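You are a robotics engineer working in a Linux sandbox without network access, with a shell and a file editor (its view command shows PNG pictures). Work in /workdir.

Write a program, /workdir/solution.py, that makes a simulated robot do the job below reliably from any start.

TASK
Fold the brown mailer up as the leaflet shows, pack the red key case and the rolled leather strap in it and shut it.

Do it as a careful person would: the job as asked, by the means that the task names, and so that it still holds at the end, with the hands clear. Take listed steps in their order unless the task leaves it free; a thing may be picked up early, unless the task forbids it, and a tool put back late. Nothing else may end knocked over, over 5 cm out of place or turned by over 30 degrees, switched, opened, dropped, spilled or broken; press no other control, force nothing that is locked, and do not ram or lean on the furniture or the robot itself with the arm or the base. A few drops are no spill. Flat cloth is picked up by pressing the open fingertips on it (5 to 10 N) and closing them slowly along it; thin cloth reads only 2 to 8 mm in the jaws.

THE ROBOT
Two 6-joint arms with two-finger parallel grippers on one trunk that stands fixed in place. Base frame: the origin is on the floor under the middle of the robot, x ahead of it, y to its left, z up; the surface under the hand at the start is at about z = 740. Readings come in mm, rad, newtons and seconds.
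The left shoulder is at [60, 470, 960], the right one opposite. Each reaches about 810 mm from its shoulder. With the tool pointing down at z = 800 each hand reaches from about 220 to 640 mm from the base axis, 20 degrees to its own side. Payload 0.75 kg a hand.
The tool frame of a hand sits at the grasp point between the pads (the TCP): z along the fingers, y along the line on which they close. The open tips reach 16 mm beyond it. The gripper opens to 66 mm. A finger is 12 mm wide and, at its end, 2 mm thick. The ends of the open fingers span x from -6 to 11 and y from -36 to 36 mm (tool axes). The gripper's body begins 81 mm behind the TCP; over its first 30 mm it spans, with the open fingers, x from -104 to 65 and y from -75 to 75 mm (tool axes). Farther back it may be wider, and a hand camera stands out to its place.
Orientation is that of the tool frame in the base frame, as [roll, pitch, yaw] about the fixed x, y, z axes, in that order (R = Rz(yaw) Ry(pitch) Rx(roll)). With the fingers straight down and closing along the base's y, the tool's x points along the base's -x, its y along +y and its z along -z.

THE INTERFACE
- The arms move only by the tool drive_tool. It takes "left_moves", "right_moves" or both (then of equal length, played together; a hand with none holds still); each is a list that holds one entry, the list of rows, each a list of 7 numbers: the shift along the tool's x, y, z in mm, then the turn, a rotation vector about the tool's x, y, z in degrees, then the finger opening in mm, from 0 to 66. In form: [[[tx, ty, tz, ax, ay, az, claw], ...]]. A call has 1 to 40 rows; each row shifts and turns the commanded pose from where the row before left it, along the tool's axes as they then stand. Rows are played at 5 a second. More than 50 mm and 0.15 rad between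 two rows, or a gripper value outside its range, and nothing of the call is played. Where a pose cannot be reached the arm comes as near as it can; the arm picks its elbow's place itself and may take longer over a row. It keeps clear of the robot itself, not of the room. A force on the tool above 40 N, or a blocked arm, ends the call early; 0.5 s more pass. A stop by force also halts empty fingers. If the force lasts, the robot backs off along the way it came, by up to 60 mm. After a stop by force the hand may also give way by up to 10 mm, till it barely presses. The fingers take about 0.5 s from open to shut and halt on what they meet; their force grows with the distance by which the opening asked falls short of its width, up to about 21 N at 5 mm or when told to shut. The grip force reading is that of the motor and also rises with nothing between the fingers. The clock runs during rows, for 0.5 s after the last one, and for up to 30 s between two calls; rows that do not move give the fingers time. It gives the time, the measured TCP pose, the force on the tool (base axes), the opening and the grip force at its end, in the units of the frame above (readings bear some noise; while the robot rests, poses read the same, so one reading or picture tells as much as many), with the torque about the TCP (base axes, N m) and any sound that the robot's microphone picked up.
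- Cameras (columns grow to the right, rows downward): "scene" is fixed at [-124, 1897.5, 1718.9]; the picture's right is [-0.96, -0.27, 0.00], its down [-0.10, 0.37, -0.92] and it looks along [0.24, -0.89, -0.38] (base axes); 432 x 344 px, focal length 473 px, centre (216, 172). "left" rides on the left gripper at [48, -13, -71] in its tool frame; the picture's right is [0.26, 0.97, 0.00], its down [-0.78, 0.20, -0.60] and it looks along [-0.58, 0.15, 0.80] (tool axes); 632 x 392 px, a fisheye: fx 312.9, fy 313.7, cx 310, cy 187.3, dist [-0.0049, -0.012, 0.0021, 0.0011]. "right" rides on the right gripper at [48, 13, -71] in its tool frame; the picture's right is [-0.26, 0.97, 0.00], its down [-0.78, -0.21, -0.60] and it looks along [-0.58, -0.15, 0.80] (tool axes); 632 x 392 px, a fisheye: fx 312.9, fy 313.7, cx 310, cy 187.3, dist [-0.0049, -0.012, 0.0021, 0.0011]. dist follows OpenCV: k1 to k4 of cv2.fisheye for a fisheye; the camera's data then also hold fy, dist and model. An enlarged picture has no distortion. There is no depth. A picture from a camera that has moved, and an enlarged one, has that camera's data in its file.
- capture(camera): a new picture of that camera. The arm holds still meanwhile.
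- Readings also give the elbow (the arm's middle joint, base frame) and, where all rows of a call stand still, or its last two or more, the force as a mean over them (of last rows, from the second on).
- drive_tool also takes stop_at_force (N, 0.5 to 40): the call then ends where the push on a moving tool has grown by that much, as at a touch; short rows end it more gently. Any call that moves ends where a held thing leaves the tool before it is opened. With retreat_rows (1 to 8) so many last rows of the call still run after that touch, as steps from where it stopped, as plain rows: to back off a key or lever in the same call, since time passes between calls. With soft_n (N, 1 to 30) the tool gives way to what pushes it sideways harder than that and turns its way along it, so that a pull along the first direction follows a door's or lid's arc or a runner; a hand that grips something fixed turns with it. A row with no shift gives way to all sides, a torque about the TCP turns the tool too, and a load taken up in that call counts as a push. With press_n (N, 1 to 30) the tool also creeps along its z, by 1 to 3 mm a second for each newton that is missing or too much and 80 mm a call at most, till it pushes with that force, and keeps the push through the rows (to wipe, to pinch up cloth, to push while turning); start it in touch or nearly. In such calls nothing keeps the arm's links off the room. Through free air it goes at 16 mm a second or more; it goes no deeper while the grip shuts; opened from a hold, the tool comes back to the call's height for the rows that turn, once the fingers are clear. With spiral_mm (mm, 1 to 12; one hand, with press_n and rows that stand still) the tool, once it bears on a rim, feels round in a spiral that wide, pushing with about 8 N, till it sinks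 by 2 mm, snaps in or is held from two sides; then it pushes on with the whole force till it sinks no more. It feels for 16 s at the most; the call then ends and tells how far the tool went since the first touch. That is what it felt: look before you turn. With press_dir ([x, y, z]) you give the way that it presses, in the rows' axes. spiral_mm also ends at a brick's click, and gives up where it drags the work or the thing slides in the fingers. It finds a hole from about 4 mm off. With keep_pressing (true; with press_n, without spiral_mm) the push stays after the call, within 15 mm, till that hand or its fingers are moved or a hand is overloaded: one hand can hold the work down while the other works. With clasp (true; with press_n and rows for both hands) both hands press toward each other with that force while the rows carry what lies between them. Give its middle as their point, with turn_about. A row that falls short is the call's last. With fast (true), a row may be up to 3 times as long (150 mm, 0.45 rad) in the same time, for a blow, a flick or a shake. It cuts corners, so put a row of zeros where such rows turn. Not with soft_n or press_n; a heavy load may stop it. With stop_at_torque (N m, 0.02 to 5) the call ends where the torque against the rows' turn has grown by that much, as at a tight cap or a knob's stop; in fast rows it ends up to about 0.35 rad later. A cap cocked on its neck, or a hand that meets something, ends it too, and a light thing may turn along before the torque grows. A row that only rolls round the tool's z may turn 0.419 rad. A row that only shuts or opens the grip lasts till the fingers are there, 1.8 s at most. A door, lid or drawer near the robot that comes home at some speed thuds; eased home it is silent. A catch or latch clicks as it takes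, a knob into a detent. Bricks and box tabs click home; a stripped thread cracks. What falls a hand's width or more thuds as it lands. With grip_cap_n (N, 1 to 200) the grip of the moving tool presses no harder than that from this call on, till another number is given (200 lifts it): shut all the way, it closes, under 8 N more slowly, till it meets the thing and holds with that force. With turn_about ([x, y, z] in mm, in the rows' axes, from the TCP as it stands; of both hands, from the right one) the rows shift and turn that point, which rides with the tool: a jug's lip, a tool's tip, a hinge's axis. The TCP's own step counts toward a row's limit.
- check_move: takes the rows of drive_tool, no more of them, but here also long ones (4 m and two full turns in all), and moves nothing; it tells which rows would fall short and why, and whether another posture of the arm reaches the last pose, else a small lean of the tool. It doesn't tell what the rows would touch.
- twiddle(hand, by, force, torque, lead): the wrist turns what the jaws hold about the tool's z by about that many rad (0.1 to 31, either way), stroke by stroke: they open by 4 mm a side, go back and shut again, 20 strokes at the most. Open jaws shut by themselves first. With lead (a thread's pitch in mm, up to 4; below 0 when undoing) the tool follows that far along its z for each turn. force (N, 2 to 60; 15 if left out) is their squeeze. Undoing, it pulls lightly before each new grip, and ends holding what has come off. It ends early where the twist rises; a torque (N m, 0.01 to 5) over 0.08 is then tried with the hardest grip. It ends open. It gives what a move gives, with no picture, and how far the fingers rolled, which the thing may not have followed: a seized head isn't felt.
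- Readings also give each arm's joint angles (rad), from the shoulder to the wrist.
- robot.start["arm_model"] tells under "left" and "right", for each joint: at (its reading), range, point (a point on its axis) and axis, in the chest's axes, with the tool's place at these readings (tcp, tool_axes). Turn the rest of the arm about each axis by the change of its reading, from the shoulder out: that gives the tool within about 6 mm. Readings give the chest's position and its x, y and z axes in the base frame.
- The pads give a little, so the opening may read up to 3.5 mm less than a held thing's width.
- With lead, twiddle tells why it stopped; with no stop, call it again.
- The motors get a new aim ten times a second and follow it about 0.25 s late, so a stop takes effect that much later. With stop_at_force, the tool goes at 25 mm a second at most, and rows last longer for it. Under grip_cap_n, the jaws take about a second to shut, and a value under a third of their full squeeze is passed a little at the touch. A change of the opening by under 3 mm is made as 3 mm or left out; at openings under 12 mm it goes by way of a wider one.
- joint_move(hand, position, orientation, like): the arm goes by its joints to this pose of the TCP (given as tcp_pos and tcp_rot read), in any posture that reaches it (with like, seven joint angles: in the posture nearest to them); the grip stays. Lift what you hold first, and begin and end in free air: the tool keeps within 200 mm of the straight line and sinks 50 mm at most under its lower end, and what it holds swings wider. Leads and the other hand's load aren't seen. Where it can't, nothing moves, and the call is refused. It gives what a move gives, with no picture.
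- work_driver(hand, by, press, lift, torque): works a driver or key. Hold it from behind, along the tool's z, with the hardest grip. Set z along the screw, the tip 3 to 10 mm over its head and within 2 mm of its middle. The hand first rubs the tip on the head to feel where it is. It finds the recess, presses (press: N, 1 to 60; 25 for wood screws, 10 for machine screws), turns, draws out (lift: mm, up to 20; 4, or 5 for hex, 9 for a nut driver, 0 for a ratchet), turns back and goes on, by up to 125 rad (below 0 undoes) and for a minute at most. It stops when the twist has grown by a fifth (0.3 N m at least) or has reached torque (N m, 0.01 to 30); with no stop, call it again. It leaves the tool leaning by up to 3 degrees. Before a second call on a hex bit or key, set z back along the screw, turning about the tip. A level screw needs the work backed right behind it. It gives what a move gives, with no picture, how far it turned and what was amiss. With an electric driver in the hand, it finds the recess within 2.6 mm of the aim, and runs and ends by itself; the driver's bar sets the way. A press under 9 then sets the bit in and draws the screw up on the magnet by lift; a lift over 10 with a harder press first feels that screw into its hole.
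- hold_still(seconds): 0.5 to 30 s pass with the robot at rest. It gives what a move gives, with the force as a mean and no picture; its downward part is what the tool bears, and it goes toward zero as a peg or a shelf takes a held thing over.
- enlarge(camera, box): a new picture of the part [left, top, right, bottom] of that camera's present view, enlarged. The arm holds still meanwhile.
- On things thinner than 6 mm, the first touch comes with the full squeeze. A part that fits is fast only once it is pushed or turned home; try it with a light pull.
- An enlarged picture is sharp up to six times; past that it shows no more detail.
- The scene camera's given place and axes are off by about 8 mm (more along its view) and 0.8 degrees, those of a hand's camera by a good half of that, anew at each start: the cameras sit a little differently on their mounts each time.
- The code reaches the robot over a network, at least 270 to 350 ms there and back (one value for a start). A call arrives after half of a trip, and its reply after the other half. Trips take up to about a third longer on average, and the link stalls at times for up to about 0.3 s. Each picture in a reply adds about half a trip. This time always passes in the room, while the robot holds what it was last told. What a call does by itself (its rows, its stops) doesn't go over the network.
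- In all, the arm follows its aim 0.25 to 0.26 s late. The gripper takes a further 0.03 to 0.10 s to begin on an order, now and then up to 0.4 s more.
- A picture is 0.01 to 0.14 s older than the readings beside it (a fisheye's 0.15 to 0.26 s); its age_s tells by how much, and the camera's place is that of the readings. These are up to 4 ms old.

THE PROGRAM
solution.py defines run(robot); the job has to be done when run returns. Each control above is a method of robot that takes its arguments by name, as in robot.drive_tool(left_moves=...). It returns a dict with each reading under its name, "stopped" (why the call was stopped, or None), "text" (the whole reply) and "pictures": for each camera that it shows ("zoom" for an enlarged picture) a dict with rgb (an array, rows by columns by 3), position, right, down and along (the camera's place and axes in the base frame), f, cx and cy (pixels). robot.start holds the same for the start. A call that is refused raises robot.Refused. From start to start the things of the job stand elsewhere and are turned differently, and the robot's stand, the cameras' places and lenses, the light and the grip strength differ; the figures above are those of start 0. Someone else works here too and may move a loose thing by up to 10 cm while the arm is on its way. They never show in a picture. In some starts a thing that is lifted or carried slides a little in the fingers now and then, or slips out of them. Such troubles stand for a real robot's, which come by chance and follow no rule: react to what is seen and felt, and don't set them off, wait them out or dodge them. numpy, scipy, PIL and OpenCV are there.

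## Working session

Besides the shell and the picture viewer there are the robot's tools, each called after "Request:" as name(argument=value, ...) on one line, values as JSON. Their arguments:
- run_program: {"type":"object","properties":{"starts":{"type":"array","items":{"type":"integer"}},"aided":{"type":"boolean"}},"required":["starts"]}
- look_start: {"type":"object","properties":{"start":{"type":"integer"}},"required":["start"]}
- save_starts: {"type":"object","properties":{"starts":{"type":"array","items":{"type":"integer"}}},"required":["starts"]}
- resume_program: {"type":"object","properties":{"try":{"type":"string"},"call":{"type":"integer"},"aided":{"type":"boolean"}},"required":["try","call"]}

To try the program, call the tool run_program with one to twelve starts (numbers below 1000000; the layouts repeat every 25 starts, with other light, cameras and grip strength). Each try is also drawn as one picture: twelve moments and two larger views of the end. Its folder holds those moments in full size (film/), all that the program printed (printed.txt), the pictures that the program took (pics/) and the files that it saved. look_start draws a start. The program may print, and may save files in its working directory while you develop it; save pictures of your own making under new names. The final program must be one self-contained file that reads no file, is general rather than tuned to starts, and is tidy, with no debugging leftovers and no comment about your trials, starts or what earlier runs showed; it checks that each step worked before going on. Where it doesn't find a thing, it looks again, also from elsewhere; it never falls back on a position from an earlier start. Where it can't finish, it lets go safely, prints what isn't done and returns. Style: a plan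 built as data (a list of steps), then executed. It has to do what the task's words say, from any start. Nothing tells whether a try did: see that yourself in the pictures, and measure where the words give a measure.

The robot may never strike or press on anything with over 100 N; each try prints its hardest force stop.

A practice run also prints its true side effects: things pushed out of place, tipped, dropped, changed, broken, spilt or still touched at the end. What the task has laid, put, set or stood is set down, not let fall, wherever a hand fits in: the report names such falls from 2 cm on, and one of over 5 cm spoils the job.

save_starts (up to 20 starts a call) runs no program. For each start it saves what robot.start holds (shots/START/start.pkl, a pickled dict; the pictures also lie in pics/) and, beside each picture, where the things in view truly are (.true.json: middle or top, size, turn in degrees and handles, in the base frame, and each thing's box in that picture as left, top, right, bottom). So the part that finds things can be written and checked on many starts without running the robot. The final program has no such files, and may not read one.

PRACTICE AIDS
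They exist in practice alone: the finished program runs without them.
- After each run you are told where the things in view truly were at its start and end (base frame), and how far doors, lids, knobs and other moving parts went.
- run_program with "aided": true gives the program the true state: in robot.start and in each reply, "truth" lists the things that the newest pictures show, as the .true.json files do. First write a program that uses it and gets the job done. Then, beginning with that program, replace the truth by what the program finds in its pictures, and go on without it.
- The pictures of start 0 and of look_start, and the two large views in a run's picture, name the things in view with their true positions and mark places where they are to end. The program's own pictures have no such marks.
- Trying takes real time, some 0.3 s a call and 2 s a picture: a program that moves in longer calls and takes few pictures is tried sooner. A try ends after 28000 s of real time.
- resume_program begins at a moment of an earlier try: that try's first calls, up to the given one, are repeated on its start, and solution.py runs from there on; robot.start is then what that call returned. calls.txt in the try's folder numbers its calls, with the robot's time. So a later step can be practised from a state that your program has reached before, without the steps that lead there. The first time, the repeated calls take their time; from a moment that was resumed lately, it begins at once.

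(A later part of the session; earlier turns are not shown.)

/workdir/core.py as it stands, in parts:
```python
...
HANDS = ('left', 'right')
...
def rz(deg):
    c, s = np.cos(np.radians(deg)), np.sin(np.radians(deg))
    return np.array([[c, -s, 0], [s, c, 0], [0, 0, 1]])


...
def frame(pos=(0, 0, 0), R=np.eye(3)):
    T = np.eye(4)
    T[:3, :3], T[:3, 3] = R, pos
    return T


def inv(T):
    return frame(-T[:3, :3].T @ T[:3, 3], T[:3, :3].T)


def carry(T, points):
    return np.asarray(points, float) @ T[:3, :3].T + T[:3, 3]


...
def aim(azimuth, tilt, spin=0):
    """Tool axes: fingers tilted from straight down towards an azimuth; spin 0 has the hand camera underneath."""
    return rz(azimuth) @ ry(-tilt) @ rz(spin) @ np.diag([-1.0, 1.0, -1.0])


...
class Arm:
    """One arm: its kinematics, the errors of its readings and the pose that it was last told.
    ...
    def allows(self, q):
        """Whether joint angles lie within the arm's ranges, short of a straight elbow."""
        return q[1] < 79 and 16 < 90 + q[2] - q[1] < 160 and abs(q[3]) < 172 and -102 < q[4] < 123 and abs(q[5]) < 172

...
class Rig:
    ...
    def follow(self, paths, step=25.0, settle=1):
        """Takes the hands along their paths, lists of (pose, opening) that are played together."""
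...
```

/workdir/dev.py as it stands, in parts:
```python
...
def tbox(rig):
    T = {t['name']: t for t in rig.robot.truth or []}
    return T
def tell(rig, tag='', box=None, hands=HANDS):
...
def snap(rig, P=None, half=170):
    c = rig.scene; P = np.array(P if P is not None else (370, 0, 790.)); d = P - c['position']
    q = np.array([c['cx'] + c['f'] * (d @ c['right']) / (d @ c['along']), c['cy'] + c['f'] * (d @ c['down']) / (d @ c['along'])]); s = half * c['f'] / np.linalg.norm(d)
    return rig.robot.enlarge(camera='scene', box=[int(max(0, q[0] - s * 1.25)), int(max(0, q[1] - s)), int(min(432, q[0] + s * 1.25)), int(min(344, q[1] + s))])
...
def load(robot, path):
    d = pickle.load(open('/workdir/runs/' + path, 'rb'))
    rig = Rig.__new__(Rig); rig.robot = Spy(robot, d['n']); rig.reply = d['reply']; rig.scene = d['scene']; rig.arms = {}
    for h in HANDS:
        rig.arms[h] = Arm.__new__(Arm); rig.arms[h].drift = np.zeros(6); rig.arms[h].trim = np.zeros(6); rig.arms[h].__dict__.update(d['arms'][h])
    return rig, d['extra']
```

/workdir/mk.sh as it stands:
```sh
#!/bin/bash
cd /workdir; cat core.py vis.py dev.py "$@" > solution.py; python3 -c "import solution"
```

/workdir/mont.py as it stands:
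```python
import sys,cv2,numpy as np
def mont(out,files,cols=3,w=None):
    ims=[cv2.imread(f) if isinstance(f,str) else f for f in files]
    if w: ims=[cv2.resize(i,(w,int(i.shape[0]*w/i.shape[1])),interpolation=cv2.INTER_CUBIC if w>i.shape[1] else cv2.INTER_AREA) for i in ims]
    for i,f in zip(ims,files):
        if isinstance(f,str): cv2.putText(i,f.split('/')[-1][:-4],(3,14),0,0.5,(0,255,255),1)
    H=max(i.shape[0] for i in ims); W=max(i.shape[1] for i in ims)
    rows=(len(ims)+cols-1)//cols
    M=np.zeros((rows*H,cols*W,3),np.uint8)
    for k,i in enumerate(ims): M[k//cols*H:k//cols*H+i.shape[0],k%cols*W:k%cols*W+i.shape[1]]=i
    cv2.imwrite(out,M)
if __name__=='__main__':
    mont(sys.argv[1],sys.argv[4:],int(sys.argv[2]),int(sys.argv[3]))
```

Request:
resume_program(try="008_start13", call=36, aided=true)

```text
start 13: the program ran to its end; ended at 97 s after 24 calls; force stops 0; side effects: order box is still touched; order box right inner is still touched; picture: runs/012_start13/film.png
truly, at the start (base frame, mm): brown mailer middle [320.0, -93.0, 741.0], turned -85.0 degrees; red key case middle [383.0, -435.0, 748.0], turned 19.0 degrees; brown mailer inside top [324.0, -93.0, 743.0], turned -85.0 degrees; rolled leather strap middle [370.0, 283.0, 751.0], turned -90.0 degrees; brown mailer right inner wall middle [337.0, -281.0, 741.0], turned to 0.0 degrees (shut 90.0, open 0.0); brown mailer right wall top middle [334.0, -247.0, 741.0], turned to 0.0 degrees (shut 90.0, open 0.0); brown mailer right outer wall middle [331.0, -213.0, 741.0], turned to -0.0 degrees (shut 90.0, open 0.0); brown mailer right back ear middle [414.0, -193.0, 741.0], turned to 0.0 degrees (shut 90.0, open 0.0); brown mailer left back ear middle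 [393.0, 23.0, 741.0], turned to 0.0 degrees (shut 90.0, open 0.0); brown mailer left outer wall middle [308.0, 26.0, 741.0], turned to -0.0 degrees (shut 90.0, open 0.0); brown mailer left wall top middle [305.0, 61.0, 741.0], turned to 0.0 degrees (shut 90.0, open 0.0); brown mailer right front ear middle [246.0, -209.0, 741.0], turned to -0.0 degrees (shut 90.0, open 0.0); brown mailer left inner wall middle [302.0, 95.0, 741.0], turned to 0.0 degrees (shut 90.0, open 0.0); brown mailer left lid wing middle [479.0, 23.0, 741.0], turned to 0.0 degrees (shut 90.0, open 0.0); brown mailer back wall middle [405.0, -85.0, 741.0], turned to -0.0 degrees (shut 90.0, open 0.0); brown mailer left front ear middle [226.0, 7.0, 741.0], turned to -0.0 degrees (shut 90.0, open 0.0)
truly, at the end (base frame, mm): brown mailer middle [325.0, -83.0, 741.0], turned -84.0 degrees; red key case middle [383.0, -435.0, 748.0], turned 19.0 degrees; brown mailer inside top [329.0, -83.0, 743.0], turned -84.0 degrees; rolled leather strap middle [370.0, 283.0, 751.0], turned -90.0 degrees; brown mailer right inner wall middle [343.0, -271.0, 748.0], turned to 6.1 degrees (shut 90.0, open 0.0); brown mailer right wall top middle [340.0, -237.0, 742.0], turned to 5.5 degrees (shut 90.0, open 0.0); brown mailer left outer wall middle [314.0, 36.0, 742.0], turned to 0.0 degrees (shut 90.0, open 0.0); brown mailer front wall middle [241.0, -91.0, 742.0], turned to 0.2 degrees (shut 90.0, open 0.0); brown mailer back wall middle [411.0, -75.0, 741.0], turned to 0.0 degrees (shut 90.0, open 0.0); brown mailer right outer wall middle [337.0, -203.0, 741.0], turned to -0.0 degrees (shut 90.0, open 0.0); brown mailer left front ear middle [231.0, 17.0, 742.0], turned to 0.2 degrees (shut 90.0, open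 0.0); brown mailer left back ear middle [399.0, 33.0, 742.0], turned to 0.3 degrees (shut 90.0, open 0.0); brown mailer left wall top middle [310.0, 71.0, 742.0], turned to 0.0 degrees (shut 90.0, open 0.0); brown mailer right front ear middle [252.0, -199.0, 742.0], turned to 0.0 degrees (shut 90.0, open 0.0); brown mailer right back ear middle [419.0, -183.0, 742.0], turned to 0.3 degrees (shut 90.0, open 0.0); brown mailer left inner wall middle [307.0, 105.0, 742.0], turned to -0.0 degrees (shut 90.0, open 0.0)
truly, parts that move: brown mailer right inner wall turns from 90 (shut) to 0 (open) degrees: 0 at the start, 0 to 6.1 on the way, 6.1 at the end; brown mailer right wall top turns from 90 (shut) to 0 (open) degrees: 0 at the start, 0 to 5.5 on the way, 5.5 at the end; brown mailer right outer wall turns from 90 (shut) to 0 (open) degrees: -0 at the start, -0 to 1.5 on the way, -0 at the end; brown mailer right back ear turns from 90 (shut) to 0 (open) degrees: 0 at the start, 0 to 0.3 on the way, 0.3 at the end; brown mailer left back ear turns from 90 (shut) to 0 (open) degrees: 0 at the start, 0 to 0.3 on the way, 0.3 at the end; brown mailer left outer wall turns from 90 (shut) to 0 (open) degrees: -0 at the start, -0 to -0 on the way, 0 at the end; brown mailer left wall top turns from 90 (shut) to 0 (open) degrees: 0 at the start, 0 to 0 on the way, 0 at the end; brown mailer right front ear turns from 90 (shut) to 0 (open) degrees: -0 at the start, -0 to -0 on the way, 0 at the end
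[37 74s] above box [320.0, -93.0, 741.0] 5.0 t0  | l tip [ 0.7 51.5 14.1] err [ 0.7  1.5 -0.9] F [-3.3  8.1  4.3] w 0.0 | r tip [   1.8 -215.2   26.6] err [1.8 3.3 0.5] F [-5.6 -0.2  4.3] w 40.0
[40 78s] trued box [320.0, -93.0, 741.0] 5.0 t0  | l tip [-0.8 48.1 15.7] err [-0.8 -1.9  0.7] F [-0.8  2.7  3.5] w 0.0 | r tip [  -1.2 -218.7   26. ] err [-1.2 -0.2 -0.1] F [ 7.  -0.6 -7. ] w 40.0
[42 79s] down box [322.0, -98.0, 741.0] 5.0 t0  | l tip [ 0.4 43.6  8.2] err [ 0.4 -6.4 10.2] F [-4.1  9.  12.6] w 0.0 | r tip [   0.7 -217.    17.3] err [ 0.7 -0.5  0.8] F [-4.9 -0.1  5.3] w 40.0
[44 82s] -222 0.5 box [322.0, -98.0, 741.0] 5.0 t0  | r tip [   1.7 -209.7   17. ] err [ 1.7 -1.2  0.5] F [ 1.9 -1.7  0.4] w 40.0
[47 84s] -217 0.5 box [322.0, -98.0, 741.0] 5.0 t0  | r tip [   0.8 -209.6   15.9] err [ 0.8 -6.1 -0.7] F [ 5.6 -5.  -0.9] w 40.0
[50 87s] -216 5 box [322.0, -98.0, 741.0] 5.0 t0 Router=1 Rtop=1 | r tip [   0.4 -209.2   20.6] err [ 0.4 -6.7 -0.5] F [ 6.2 -3.1 -7.2] w 40.4
[53 89s] -214 12 box [322.0, -98.0, 741.0] 5.0 t0 Rinner=3 Router=2 Rtop=3 | r tip [   0.4 -208.6   27.1] err [ 0.4 -8.1 -1. ] F [ 5.7 -5.1 -7.9] w 40.4
[56 92s] -205 15 box [323.0, -98.0, 741.0] 6.0 t0 Rinner=6 Rtop=5 | r tip [   2.7 -207.1   30.2] err [  2.7 -15.6  -0.9] F [  4.3 -11.5  -4.8] w 40.8
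[59 96s] -190 15 box [325.0, -85.0, 741.0] 6.0 t0 Rinner=6 Rtop=5 | r tip [   6.4 -195.3   30.8] err [  6.4 -18.8  -0.3] F [  4.1 -12.2  -4. ] w 41.2
saved a at call 60
```

```bash
cd /workdir; python3 mont.py pics/m.png 3 560 $(ls runs/012_start13/pics/*.png | tail -6)
```

```text
(no output)
```

View /workdir/pics/m.png

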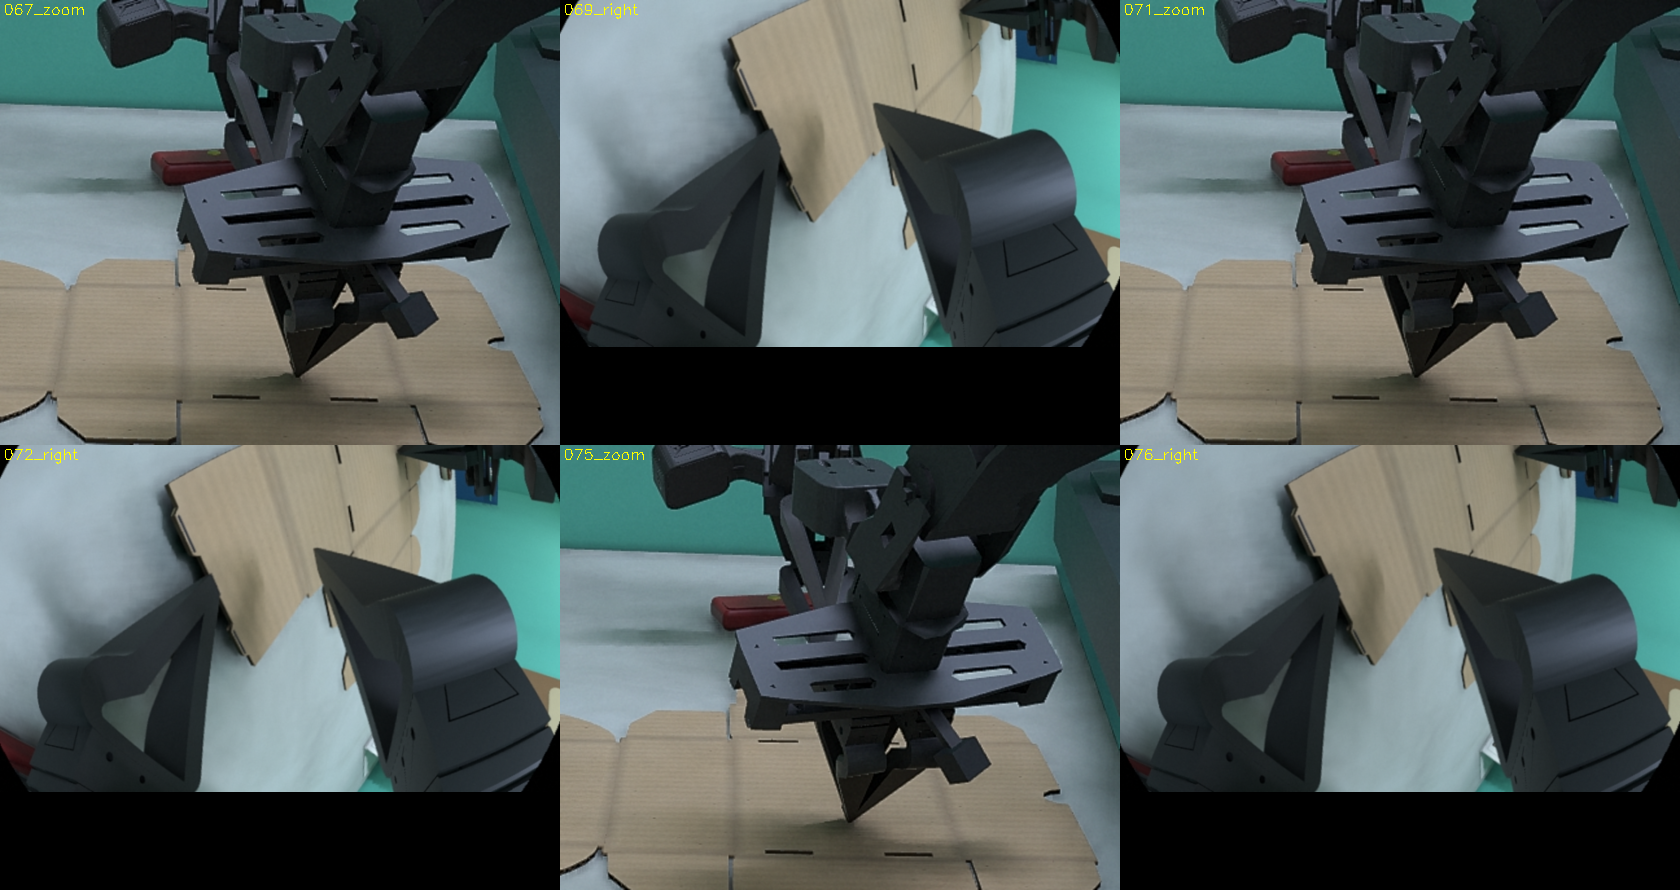

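```bash
cd /workdir
cat >> dev.py <<'E'
def truebox(rig, box0=None, first=None):
    """box pose from truth, in the calibrated gauge"""
    T = tbox(rig); m = T['brown mailer']
    ax = [np.array(t['axis']) * (1 if 'left' in k else -1) for k, t in T.items() if k.endswith('outer wall')]
    yaw = m['yaw'] + 90
    return frame([*m['centre'][:2], 740], rz(yaw))
E
cat > e3.py <<'E'
def run(robot):
    rig,ex=load(robot,'008_start13/st_cal.pkl'); box=ex['box']
    G=box@inv(frame([320,-93,740],rz(5)))
    def P(p,R,w=0,finger=0):
        R=box[:3,:3]@R; return (frame(carry(box,p)-finger*R[:,1]*(w/2+1),R),w)
    def show(tag,hands=HANDS,pic=False):
        if pic: snap(rig,carry(box,(0,-100,30)),130)
        tell(rig,tag,box,hands)
    RL=aim(-70,15,0); RR=aim(90,45,-90)
    rig.follow({'left':[P((0,60,60),RL),P((0,55,12),RL)],'right':[P((0,-200,80),RR),P((-85,-150,30),RR),P((-85,-150,10),RR)]},step=30)
    rig.follow({'left':[P((0,58,-2),RL)]},step=8); snap(rig); show('down')
    box=G@truebox(rig)
    def arc(u,v0,r,angs): return [P((u,v0-r*np.cos(np.radians(a)),1.5+r*np.sin(np.radians(a))),RR) for a in angs]
    rig.follow({'right':[P((-80,-142,0.5),RR),P((-80,-131,1),RR)]},step=3); show('pin',['right'])
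    rig.follow({'right':arc(-80,-85,45,range(5,41,5))},step=3); show('40',['right'])
    rig.follow({'right':[P((-80,-150,35),RR)]},step=6); show('rel',['right'])
    for a in (60,80,100,120,140):
        rig.follow({'right':[P((-80,-150,3),RR),P((-80,-135,3),RR)]+arc(-80,-85,33,range(0,a-19,10))},step=6); show('max',['right'])
        rig.follow({'right':arc(-80,-85,33,range(a-20,0,-20))+[P((-80,-150,10),RR)]},step=10); show('rel',[])
    rig.robot.hold_still(seconds=10); snap(rig); show('10s',[])
E
./mk.sh e3.py
```

```text
(no output)
```

Request:
resume_program(try="008_start13", call=36, aided=true)

```text
start 13: the program ran to its end; ended at 136 s after 18 calls; force stops 0; side effects: order box is still touched; picture: runs/013_start13/film.png
truly, at the start (base frame, mm): brown mailer middle [320.0, -93.0, 741.0], turned -85.0 degrees; red key case middle [383.0, -435.0, 748.0], turned 19.0 degrees; brown mailer inside top [324.0, -93.0, 743.0], turned -85.0 degrees; rolled leather strap middle [370.0, 283.0, 751.0], turned -90.0 degrees; brown mailer right inner wall middle [337.0, -281.0, 741.0], turned to 0.0 degrees (shut 90.0, open 0.0); brown mailer right wall top middle [334.0, -247.0, 741.0], turned to 0.0 degrees (shut 90.0, open 0.0); brown mailer right outer wall middle [331.0, -213.0, 741.0], turned to -0.0 degrees (shut 90.0, open 0.0); brown mailer right back ear middle [414.0, -193.0, 741.0], turned to 0.0 degrees (shut 90.0, open 0.0); brown mailer left back ear middle [393.0, 23.0, 741.0], turned to 0.0 degrees (shut 90.0, open 0.0); brown mailer left outer wall middle [308.0, 26.0, 741.0], turned to -0.0 degrees (shut 90.0, open 0.0); brown mailer left wall top middle [305.0, 61.0, 741.0], turned to 0.0 degrees (shut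 90.0, open 0.0); brown mailer right front ear middle [246.0, -209.0, 741.0], turned to -0.0 degrees (shut 90.0, open 0.0); brown mailer left inner wall middle [302.0, 95.0, 741.0], turned to 0.0 degrees (shut 90.0, open 0.0); brown mailer left lid wing middle [479.0, 23.0, 741.0], turned to 0.0 degrees (shut 90.0, open 0.0); brown mailer back wall middle [405.0, -85.0, 741.0], turned to -0.0 degrees (shut 90.0, open 0.0); brown mailer left front ear middle [226.0, 7.0, 741.0], turned to -0.0 degrees (shut 90.0, open 0.0)
truly, at the end (base frame, mm): brown mailer middle [324.0, -90.0, 741.0], turned -87.0 degrees; red key case middle [383.0, -435.0, 748.0], turned 19.0 degrees; brown mailer inside top [328.0, -90.0, 743.0], turned -87.0 degrees; rolled leather strap middle [370.0, 283.0, 751.0], turned -90.0 degrees; brown mailer left outer wall middle [319.0, 30.0, 741.0], turned to 0.0 degrees (shut 90.0, open 0.0); brown mailer right front ear middle [244.0, -192.0, 761.0], turned to 54.7 degrees (shut 90.0, open 0.0); brown mailer right inner wall middle [333.0, -279.0, 742.0], turned to -0.0 degrees (shut 90.0, open 0.0); brown mailer right outer wall middle [329.0, -210.0, 742.0], turned to 0.0 degrees (shut 90.0, open 0.0); brown mailer left wall top middle [317.0, 65.0, 742.0], turned to -0.0 degrees (shut 90.0, open 0.0); brown mailer left front ear middle [235.0, 15.0, 742.0], turned to 0.0 degrees (shut 90.0, open 0.0); brown mailer left back ear middle [403.0, 22.0, 742.0], turned to 0.0 degrees (shut 90.0, open 0.0); brown mailer front wall middle [239.0, -94.0, 742.0], turned to 0.0 degrees (shut 90.0, open 0.0); brown mailer back wall middle [410.0, -86.0, 741.0], turned to 0.0 degrees (shut 90.0, open 0.0); brown mailer left inner wall middle [315.0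, 99.0, 742.0], turned to -0.0 degrees (shut 90.0, open 0.0); brown mailer right back ear middle [413.0, -195.0, 742.0], turned to 0.0 degrees (shut 90.0, open 0.0); brown mailer left lid wing middle [489.0, 18.0, 742.0], turned to 0.0 degrees (shut 90.0, open 0.0)
truly, parts that move: brown mailer right inner wall turns from 90 (shut) to 0 (open) degrees: 0 at the start, 0 to 0 on the way, -0 at the end; brown mailer right wall top turns from 90 (shut) to 0 (open) degrees: 0 at the start, 0 to 0 on the way, -0 at the end; brown mailer right outer wall turns from 90 (shut) to 0 (open) degrees: -0 at the start, -0 to 0.1 on the way, 0 at the end; brown mailer right back ear turns from 90 (shut) to 0 (open) degrees: 0 at the start, 0 to 0 on the way, 0 at the end; brown mailer left back ear turns from 90 (shut) to 0 (open) degrees: 0 at the start, 0 to 0 on the way, 0 at the end; brown mailer left outer wall turns from 90 (shut) to 0 (open) degrees: -0 at the start, -0 to -0 on the way, 0 at the end; brown mailer left wall top turns from 90 (shut) to 0 (open) degrees: 0 at the start, 0 to 0 on the way, -0 at the end; brown mailer right front ear turns from 90 (shut) to 0 (open) degrees: -0 at the start, -0.2 to 107.1 on the way, 54.7 at the end
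[39 76s] down box [320.0, -94.0, 741.0] 5.0 t0  | l tip [ 1.3 55.3  5.7] err [ 1.3 -2.7  7.7] F [-0.3 -1.9 14.5] w 0.0 | r tip [ -81.6 -146.2   10.4] err [3.4 3.8 0.4] F [-2.8 -1.5  4. ] w 0.0
[40 79s] pin box [320.0, -94.0, 741.0] 5.0 t0  | r tip [ -76.3 -133.1    1.8] err [ 3.7 -2.1  0.8] F [ -5.1 -12.4  10. ] w 0.0
[41 83s] 40 box [320.0, -94.0, 741.0] 5.0 t0 RfrontE=9 | r tip [ -80.5 -120.4   30.6] err [-0.5 -0.9  0.2] F [ 1.1  0.8 -7.3] w 0.0
[42 86s] rel box [320.0, -94.0, 741.0] 5.0 t0 RfrontE=9 | r tip [ -79.1 -147.9   36. ] err [0.9 2.1 1. ] F [ 5.1  1.9 -8. ] w 0.0
[43 90s] max box [324.0, -89.0, 741.0] 3.0 t0 RfrontE=31 | r tip [ -78.2 -117.2   20.8] err [ 1.8 -7.  -1.9] F [ 0.2 -8.9 -4. ] w 0.0
[44 93s] rel box [324.0, -90.0, 741.0] 3.0 t0 RfrontE=13
[45 96s] max box [324.0, -90.0, 741.0] 3.0 t0 RfrontE=55 | r tip [ -76.  -101.3   31.2] err [4.  0.2 1.1] F [-1.7 -3.4 -5.6] w 0.0
[46 99s] rel box [324.0, -90.0, 741.0] 3.0 t0 RfrontE=26
[47 104s] max box [324.0, -90.0, 741.0] 3.0 t0 RfrontE=69 | r tip [-76.8 -90.6  34.5] err [3.2 0.1 0.5] F [-0.8 -2.8 -6.4] w 0.0
[48 107s] rel box [324.0, -90.0, 741.0] 3.0 t0 RfrontE=34
[49 112s] max box [324.0, -90.0, 741.0] 3.0 t0 RfrontE=86 | r tip [-77.5 -79.8  34.6] err [ 2.5 -0.5  0.6] F [-4.4 -5.3  4.1] w 0.0
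[50 115s] rel box [324.0, -90.0, 741.0] 3.0 t0 RfrontE=43
[51 120s] max box [324.0, -90.0, 741.0] 3.0 t0 RfrontE=107 | r tip [-77.2 -68.4  30.3] err [2.8 0.1 0.2] F [-4.6 -3.9  5.6] w 0.0
[52 124s] rel box [324.0, -90.0, 741.0] 3.0 t0 RfrontE=55
[54 124s] 10s box [324.0, -90.0, 741.0] 3.0 t0 RfrontE=55
```

```bash
cd /workdir && ls && cat core.py
```

```text
core.py
dev.py
e1.py
e2.py
e3.py
kin.py
lib0.py
mk.sh
mont.py
pics
pnp.pkl
runs
shots
solution.py
start0
t0.py
t1.py
t2.py
t3.py
t4.py
t5.py
t6.py
t7.py
t8.py
t9.py
vis.py
vis0.py
import cv2
import numpy as np
from scipy.optimize import least_squares
from scipy.spatial.transform import Rotation as Rot

TABLE = 740.0                      # height of the work top
HANDS = ('left', 'right')
SIDE = {'left': 1, 'right': -1}
OTHER = {'left': 'right', 'right': 'left'}
TIP = 16.0                         # the fingertips' reach beyond the TCP


class Trouble(Exception):
    """A step did not work, and could not be put right."""


# ---------------------------------------------------------------- geometry

def rx(deg):
    c, s = np.cos(np.radians(deg)), np.sin(np.radians(deg))
    return np.array([[1, 0, 0], [0, c, -s], [0, s, c]])


def ry(deg):
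    c, s = np.cos(np.radians(deg)), np.sin(np.radians(deg))
    return np.array([[c, 0, s], [0, 1, 0], [-s, 0, c]])


def rz(deg):
    c, s = np.cos(np.radians(deg)), np.sin(np.radians(deg))
    return np.array([[c, -s, 0], [s, c, 0], [0, 0, 1]])


def turn(vec):
    """Rotation matrix of a rotation vector in degrees."""
    return Rot.from_rotvec(vec, degrees=True).as_matrix()


def turn_of(R):
    """Rotation vector in degrees of a rotation matrix."""
    return Rot.from_matrix(R).as_rotvec(degrees=True)


def frame(pos=(0, 0, 0), R=np.eye(3)):
    T = np.eye(4)
    T[:3, :3], T[:3, 3] = R, pos
    return T


def inv(T):
    return frame(-T[:3, :3].T @ T[:3, 3], T[:3, :3].T)


def carry(T, points):
    return np.asarray(points, float) @ T[:3, :3].T + T[:3, 3]


def between(A, B, t):
    return frame(A[:3, 3] + t * (B[:3, 3] - A[:3, 3]), A[:3, :3] @ turn(t * turn_of(A[:3, :3].T @ B[:3, :3])))


def heading(T):
    return np.degrees(np.arctan2(T[1, 0], T[0, 0]))


def wrap(deg, period=360):
    return (deg + period / 2) % period - period / 2


def aim(azimuth, tilt, spin=0):
    """Tool axes: fingers tilted from straight down towards an azimuth; spin 0 has the hand camera underneath."""
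    return rz(azimuth) @ ry(-tilt) @ rz(spin) @ np.diag([-1.0, 1.0, -1.0])


# ---------------------------------------------------------------- the arms

class Arm:
    """One arm: its kinematics, the errors of its readings and the pose that it was last told.

    All poses are those of the point between the fingertips, with the tool's axes."""
    FLANGE = np.array([[0.0, 0, 1], [0, 1, 0], [-1, 0, 0]])
    MOTORS = np.eye(6) + np.outer(np.eye(6)[2], np.eye(6)[1])       # the forearm dips with the upper arm's lean
    SLACK = np.array([0.12, 0.58, 0.5, 0.15, 0.15, 0.15])           # how far friction holds each motor back, degrees

    def __init__(self, hand, start):
        self.hand = hand
        model = start['arm_model'][hand]
        points = np.array(model['point'], float)
        self.shoulder = points[1] + start['chest position']
        self.upper = np.linalg.norm(points[3] - points[1])
        self.fore = np.linalg.norm(points[5] - points[3])
        self.wrist = np.linalg.norm(model['tcp'] - points[5]) + TIP
        self.offsets = np.zeros(6)          # true joint angles less read ones, degrees
        self.shift = np.zeros(3)            # true place of the shoulder less the read one
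        self.mount = np.zeros(6)            # the camera's shift (mm) and turn (degrees) on its mount
        axes = Rot.from_matrix(np.array(model['tool_axes']).T).as_matrix()
        self.told = frame(np.add(model['tcp'], start['chest position']) + TIP * axes[:, 2], axes)
        self.joints = self.solve(self.told, self.posture(start))
        self.drift = np.zeros(6)            # which way each motor last turned, -1 to 1
        self.trim = np.zeros(6)             # what has to be added to the joints' aim to get them there
        self.goal = self.told
        self.width = float(start[hand + '_width'])

    def read(self, reply):
        R = Rot.from_euler('xyz', reply[self.hand + '_tcp_rot']).as_matrix()
        return frame(reply[self.hand + '_tcp_pos'] + TIP * R[:, 2], R)

    def posture(self, reply):
        j = np.degrees(reply[self.hand + '_joint angles'])
        return np.array([0, 0, 0, -SIDE[self.hand] * j[4], j[5], -SIDE[self.hand] * j[6]])

    def place(self, q):
        """Pose at joint angles: waist, upper arm's lean, forearm's dip, and the wrist's roll, pitch and roll."""
        waist = rz(q[0])
        fore = waist @ ry(q[2])
        R = fore @ rx(q[3]) @ ry(q[4]) @ rx(q[5]) @ self.FLANGE
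        return frame(self.shoulder + self.upper * (waist @ ry(q[1]))[:, 2] + self.fore * fore[:, 0]
                     + self.wrist * R[:, 2], R)

    def stretch(self, T):
        return np.linalg.norm(T[:3, 3] - self.wrist * T[:3, 2] - self.shoulder)

    def solve(self, T, near):
        """Joint angles at a pose, in the wrist posture nearest to the given angles."""
        w = T[:3, 3] - self.wrist * T[:3, 2] - self.shoulder
        a, b = self.upper, self.fore
        d = min(np.linalg.norm(w), a + b - 1e-3)
        waist = np.degrees(np.arctan2(w[1], w[0]))
        rise = np.degrees(np.arctan2(w[2], np.hypot(w[0], w[1])))
        lean = 90 - rise - np.degrees(np.arccos((a * a + d * d - b * b) / (2 * a * d)))
        dip = np.degrees(np.arccos((b * b + d * d - a * a) / (2 * b * d))) - rise
        M = (rz(waist) @ ry(dip)).T @ T[:3, :3] @ self.FLANGE.T
        roll, pitch, spin = np.degrees([np.arctan2(M[1, 0], -M[2, 0]), np.arccos(np.clip(M[0, 0], -1, 1)),
                                        np.arctan2(M[0, 1], M[0, 2])])
        both = [np.array([waist, lean, dip, roll, pitch, spin]),
                np.array([waist, lean, dip, roll + 180, -pitch, spin + 180])]
        for q in both:
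            q[3:] = near[3:] + wrap(q[3:] - near[3:])
        return min(both, key=lambda q: np.abs(q - near)[3:].sum())

    def allows(self, q):
        """Whether joint angles lie within the arm's ranges, short of a straight elbow."""
        return q[1] < 79 and 16 < 90 + q[2] - q[1] < 160 and abs(q[3]) < 172 and -102 < q[4] < 123 and abs(q[5]) < 172

    def true(self, T):
        """Where the hand truly is when it reads T."""
        return frame(self.shift) @ self.place(self.solve(T, self.joints) + self.offsets)

    def rows_to(self, T, width):
        """The row that takes the hand truly to T."""
        joints = self.solve(frame(-self.shift) @ T, self.joints + self.offsets) - self.offsets
        if not self.allows(joints):
            raise Trouble('the %s hand cannot reach %s, joints %s' % (self.hand, T[:3, 3].round(), joints.round()))
        self.drift = np.clip(self.drift + np.linalg.solve(self.MOTORS, joints - self.joints) / 0.15, -1, 1)
        self.joints = joints
        told = self.place(joints + self.trim + self.MOTORS @ (self.SLACK * self.drift))
        back = frame((0, 0, -TIP))
        step = inv(self.told @ back) @ told @ back
        self.told, self.goal, self.width = told, T, float(width)
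        return [*map(float, step[:3, 3]), *map(float, turn_of(step[:3, :3])), self.width]


class Rig:
    """The robot, driven by true poses."""

    def __init__(self, robot):
        self.robot = robot
        self.reply = robot.start
        self.arms = {h: Arm(h, robot.start) for h in HANDS}

    def where(self, hand):
        arm = self.arms[hand]
        return arm.true(arm.read(self.reply))

    def follow(self, paths, step=25.0, settle=1):
        """Takes the hands along their paths, lists of (pose, opening) that are played together."""
        rows = {h: [] for h in paths}
        for k in range(max(map(len, paths.values()))):
            legs = {h: (self.arms[h].goal, self.arms[h].width, *path[min(k, len(path) - 1)]) for h, path in paths.items()}
            n = 1
            for A, _, B, _ in legs.values():
                n = max(n, np.linalg.norm(B[:3, 3] - A[:3, 3]) / step,
                        np.linalg.norm(turn_of(A[:3, :3].T @ B[:3, :3])) / min(7.0, step / 2))
            n = int(np.ceil(n - 1e-6))
            for h, (A, w0, B, w1) in legs.items():
                for i in range(1, n + 1):
                    rows[h].append(self.arms[h].rows_to(between(A, B, i / n), w1))
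        for h in rows:
            rows[h] += [[0.0] * 6 + [self.arms[h].width]] * settle
        count = len(next(iter(rows.values())))
        for k in range(0, count, 40):
            self.reply = self.robot.drive_tool(**{h + '_moves': [r[k:k + 40]] for h, r in rows.items()})
            if self.reply['stopped'] or 'out of reach' in self.reply['text']:
                for h in rows:
                    self.resync(h)
                raise Trouble('the arm was stopped: %s' % (self.reply['stopped'] or 'out of reach'))
        for h in rows:
            arm = self.arms[h]
            arm.joints = arm.solve(arm.place(arm.joints), arm.posture(self.reply))

    def true_up(self, *hands):
        """Corrects hands that stand in free air until they read their goal."""
        for _ in range(3):
            off = [h for h in hands if np.linalg.norm((self.where(h) - self.arms[h].goal)[:3, 3]) > 1.2]
            if not off:
                return
            for h in off:
                arm = self.arms[h]
                miss = arm.joints - arm.solve(arm.read(self.reply), arm.joints)
                arm.trim = np.clip(arm.trim + 0.8 * miss, -1.5, 1.5)
                arm.drift = np.clip(arm.drift + np.linalg.solve(arm.MOTORS, miss) / 0.3, -1, 1)
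            self.follow({h: [(self.arms[h].goal, self.arms[h].width)] for h in off})

    def resync(self, hand):
        arm = self.arms[hand]
        arm.told = arm.read(self.reply)
        arm.joints = arm.solve(arm.told, arm.posture(self.reply))
        arm.goal, arm.drift = arm.true(arm.told), np.zeros(6)

    def picture(self, hand):
        return View(self.robot.capture(camera=hand)['pictures'][hand], self.arms[hand])
```

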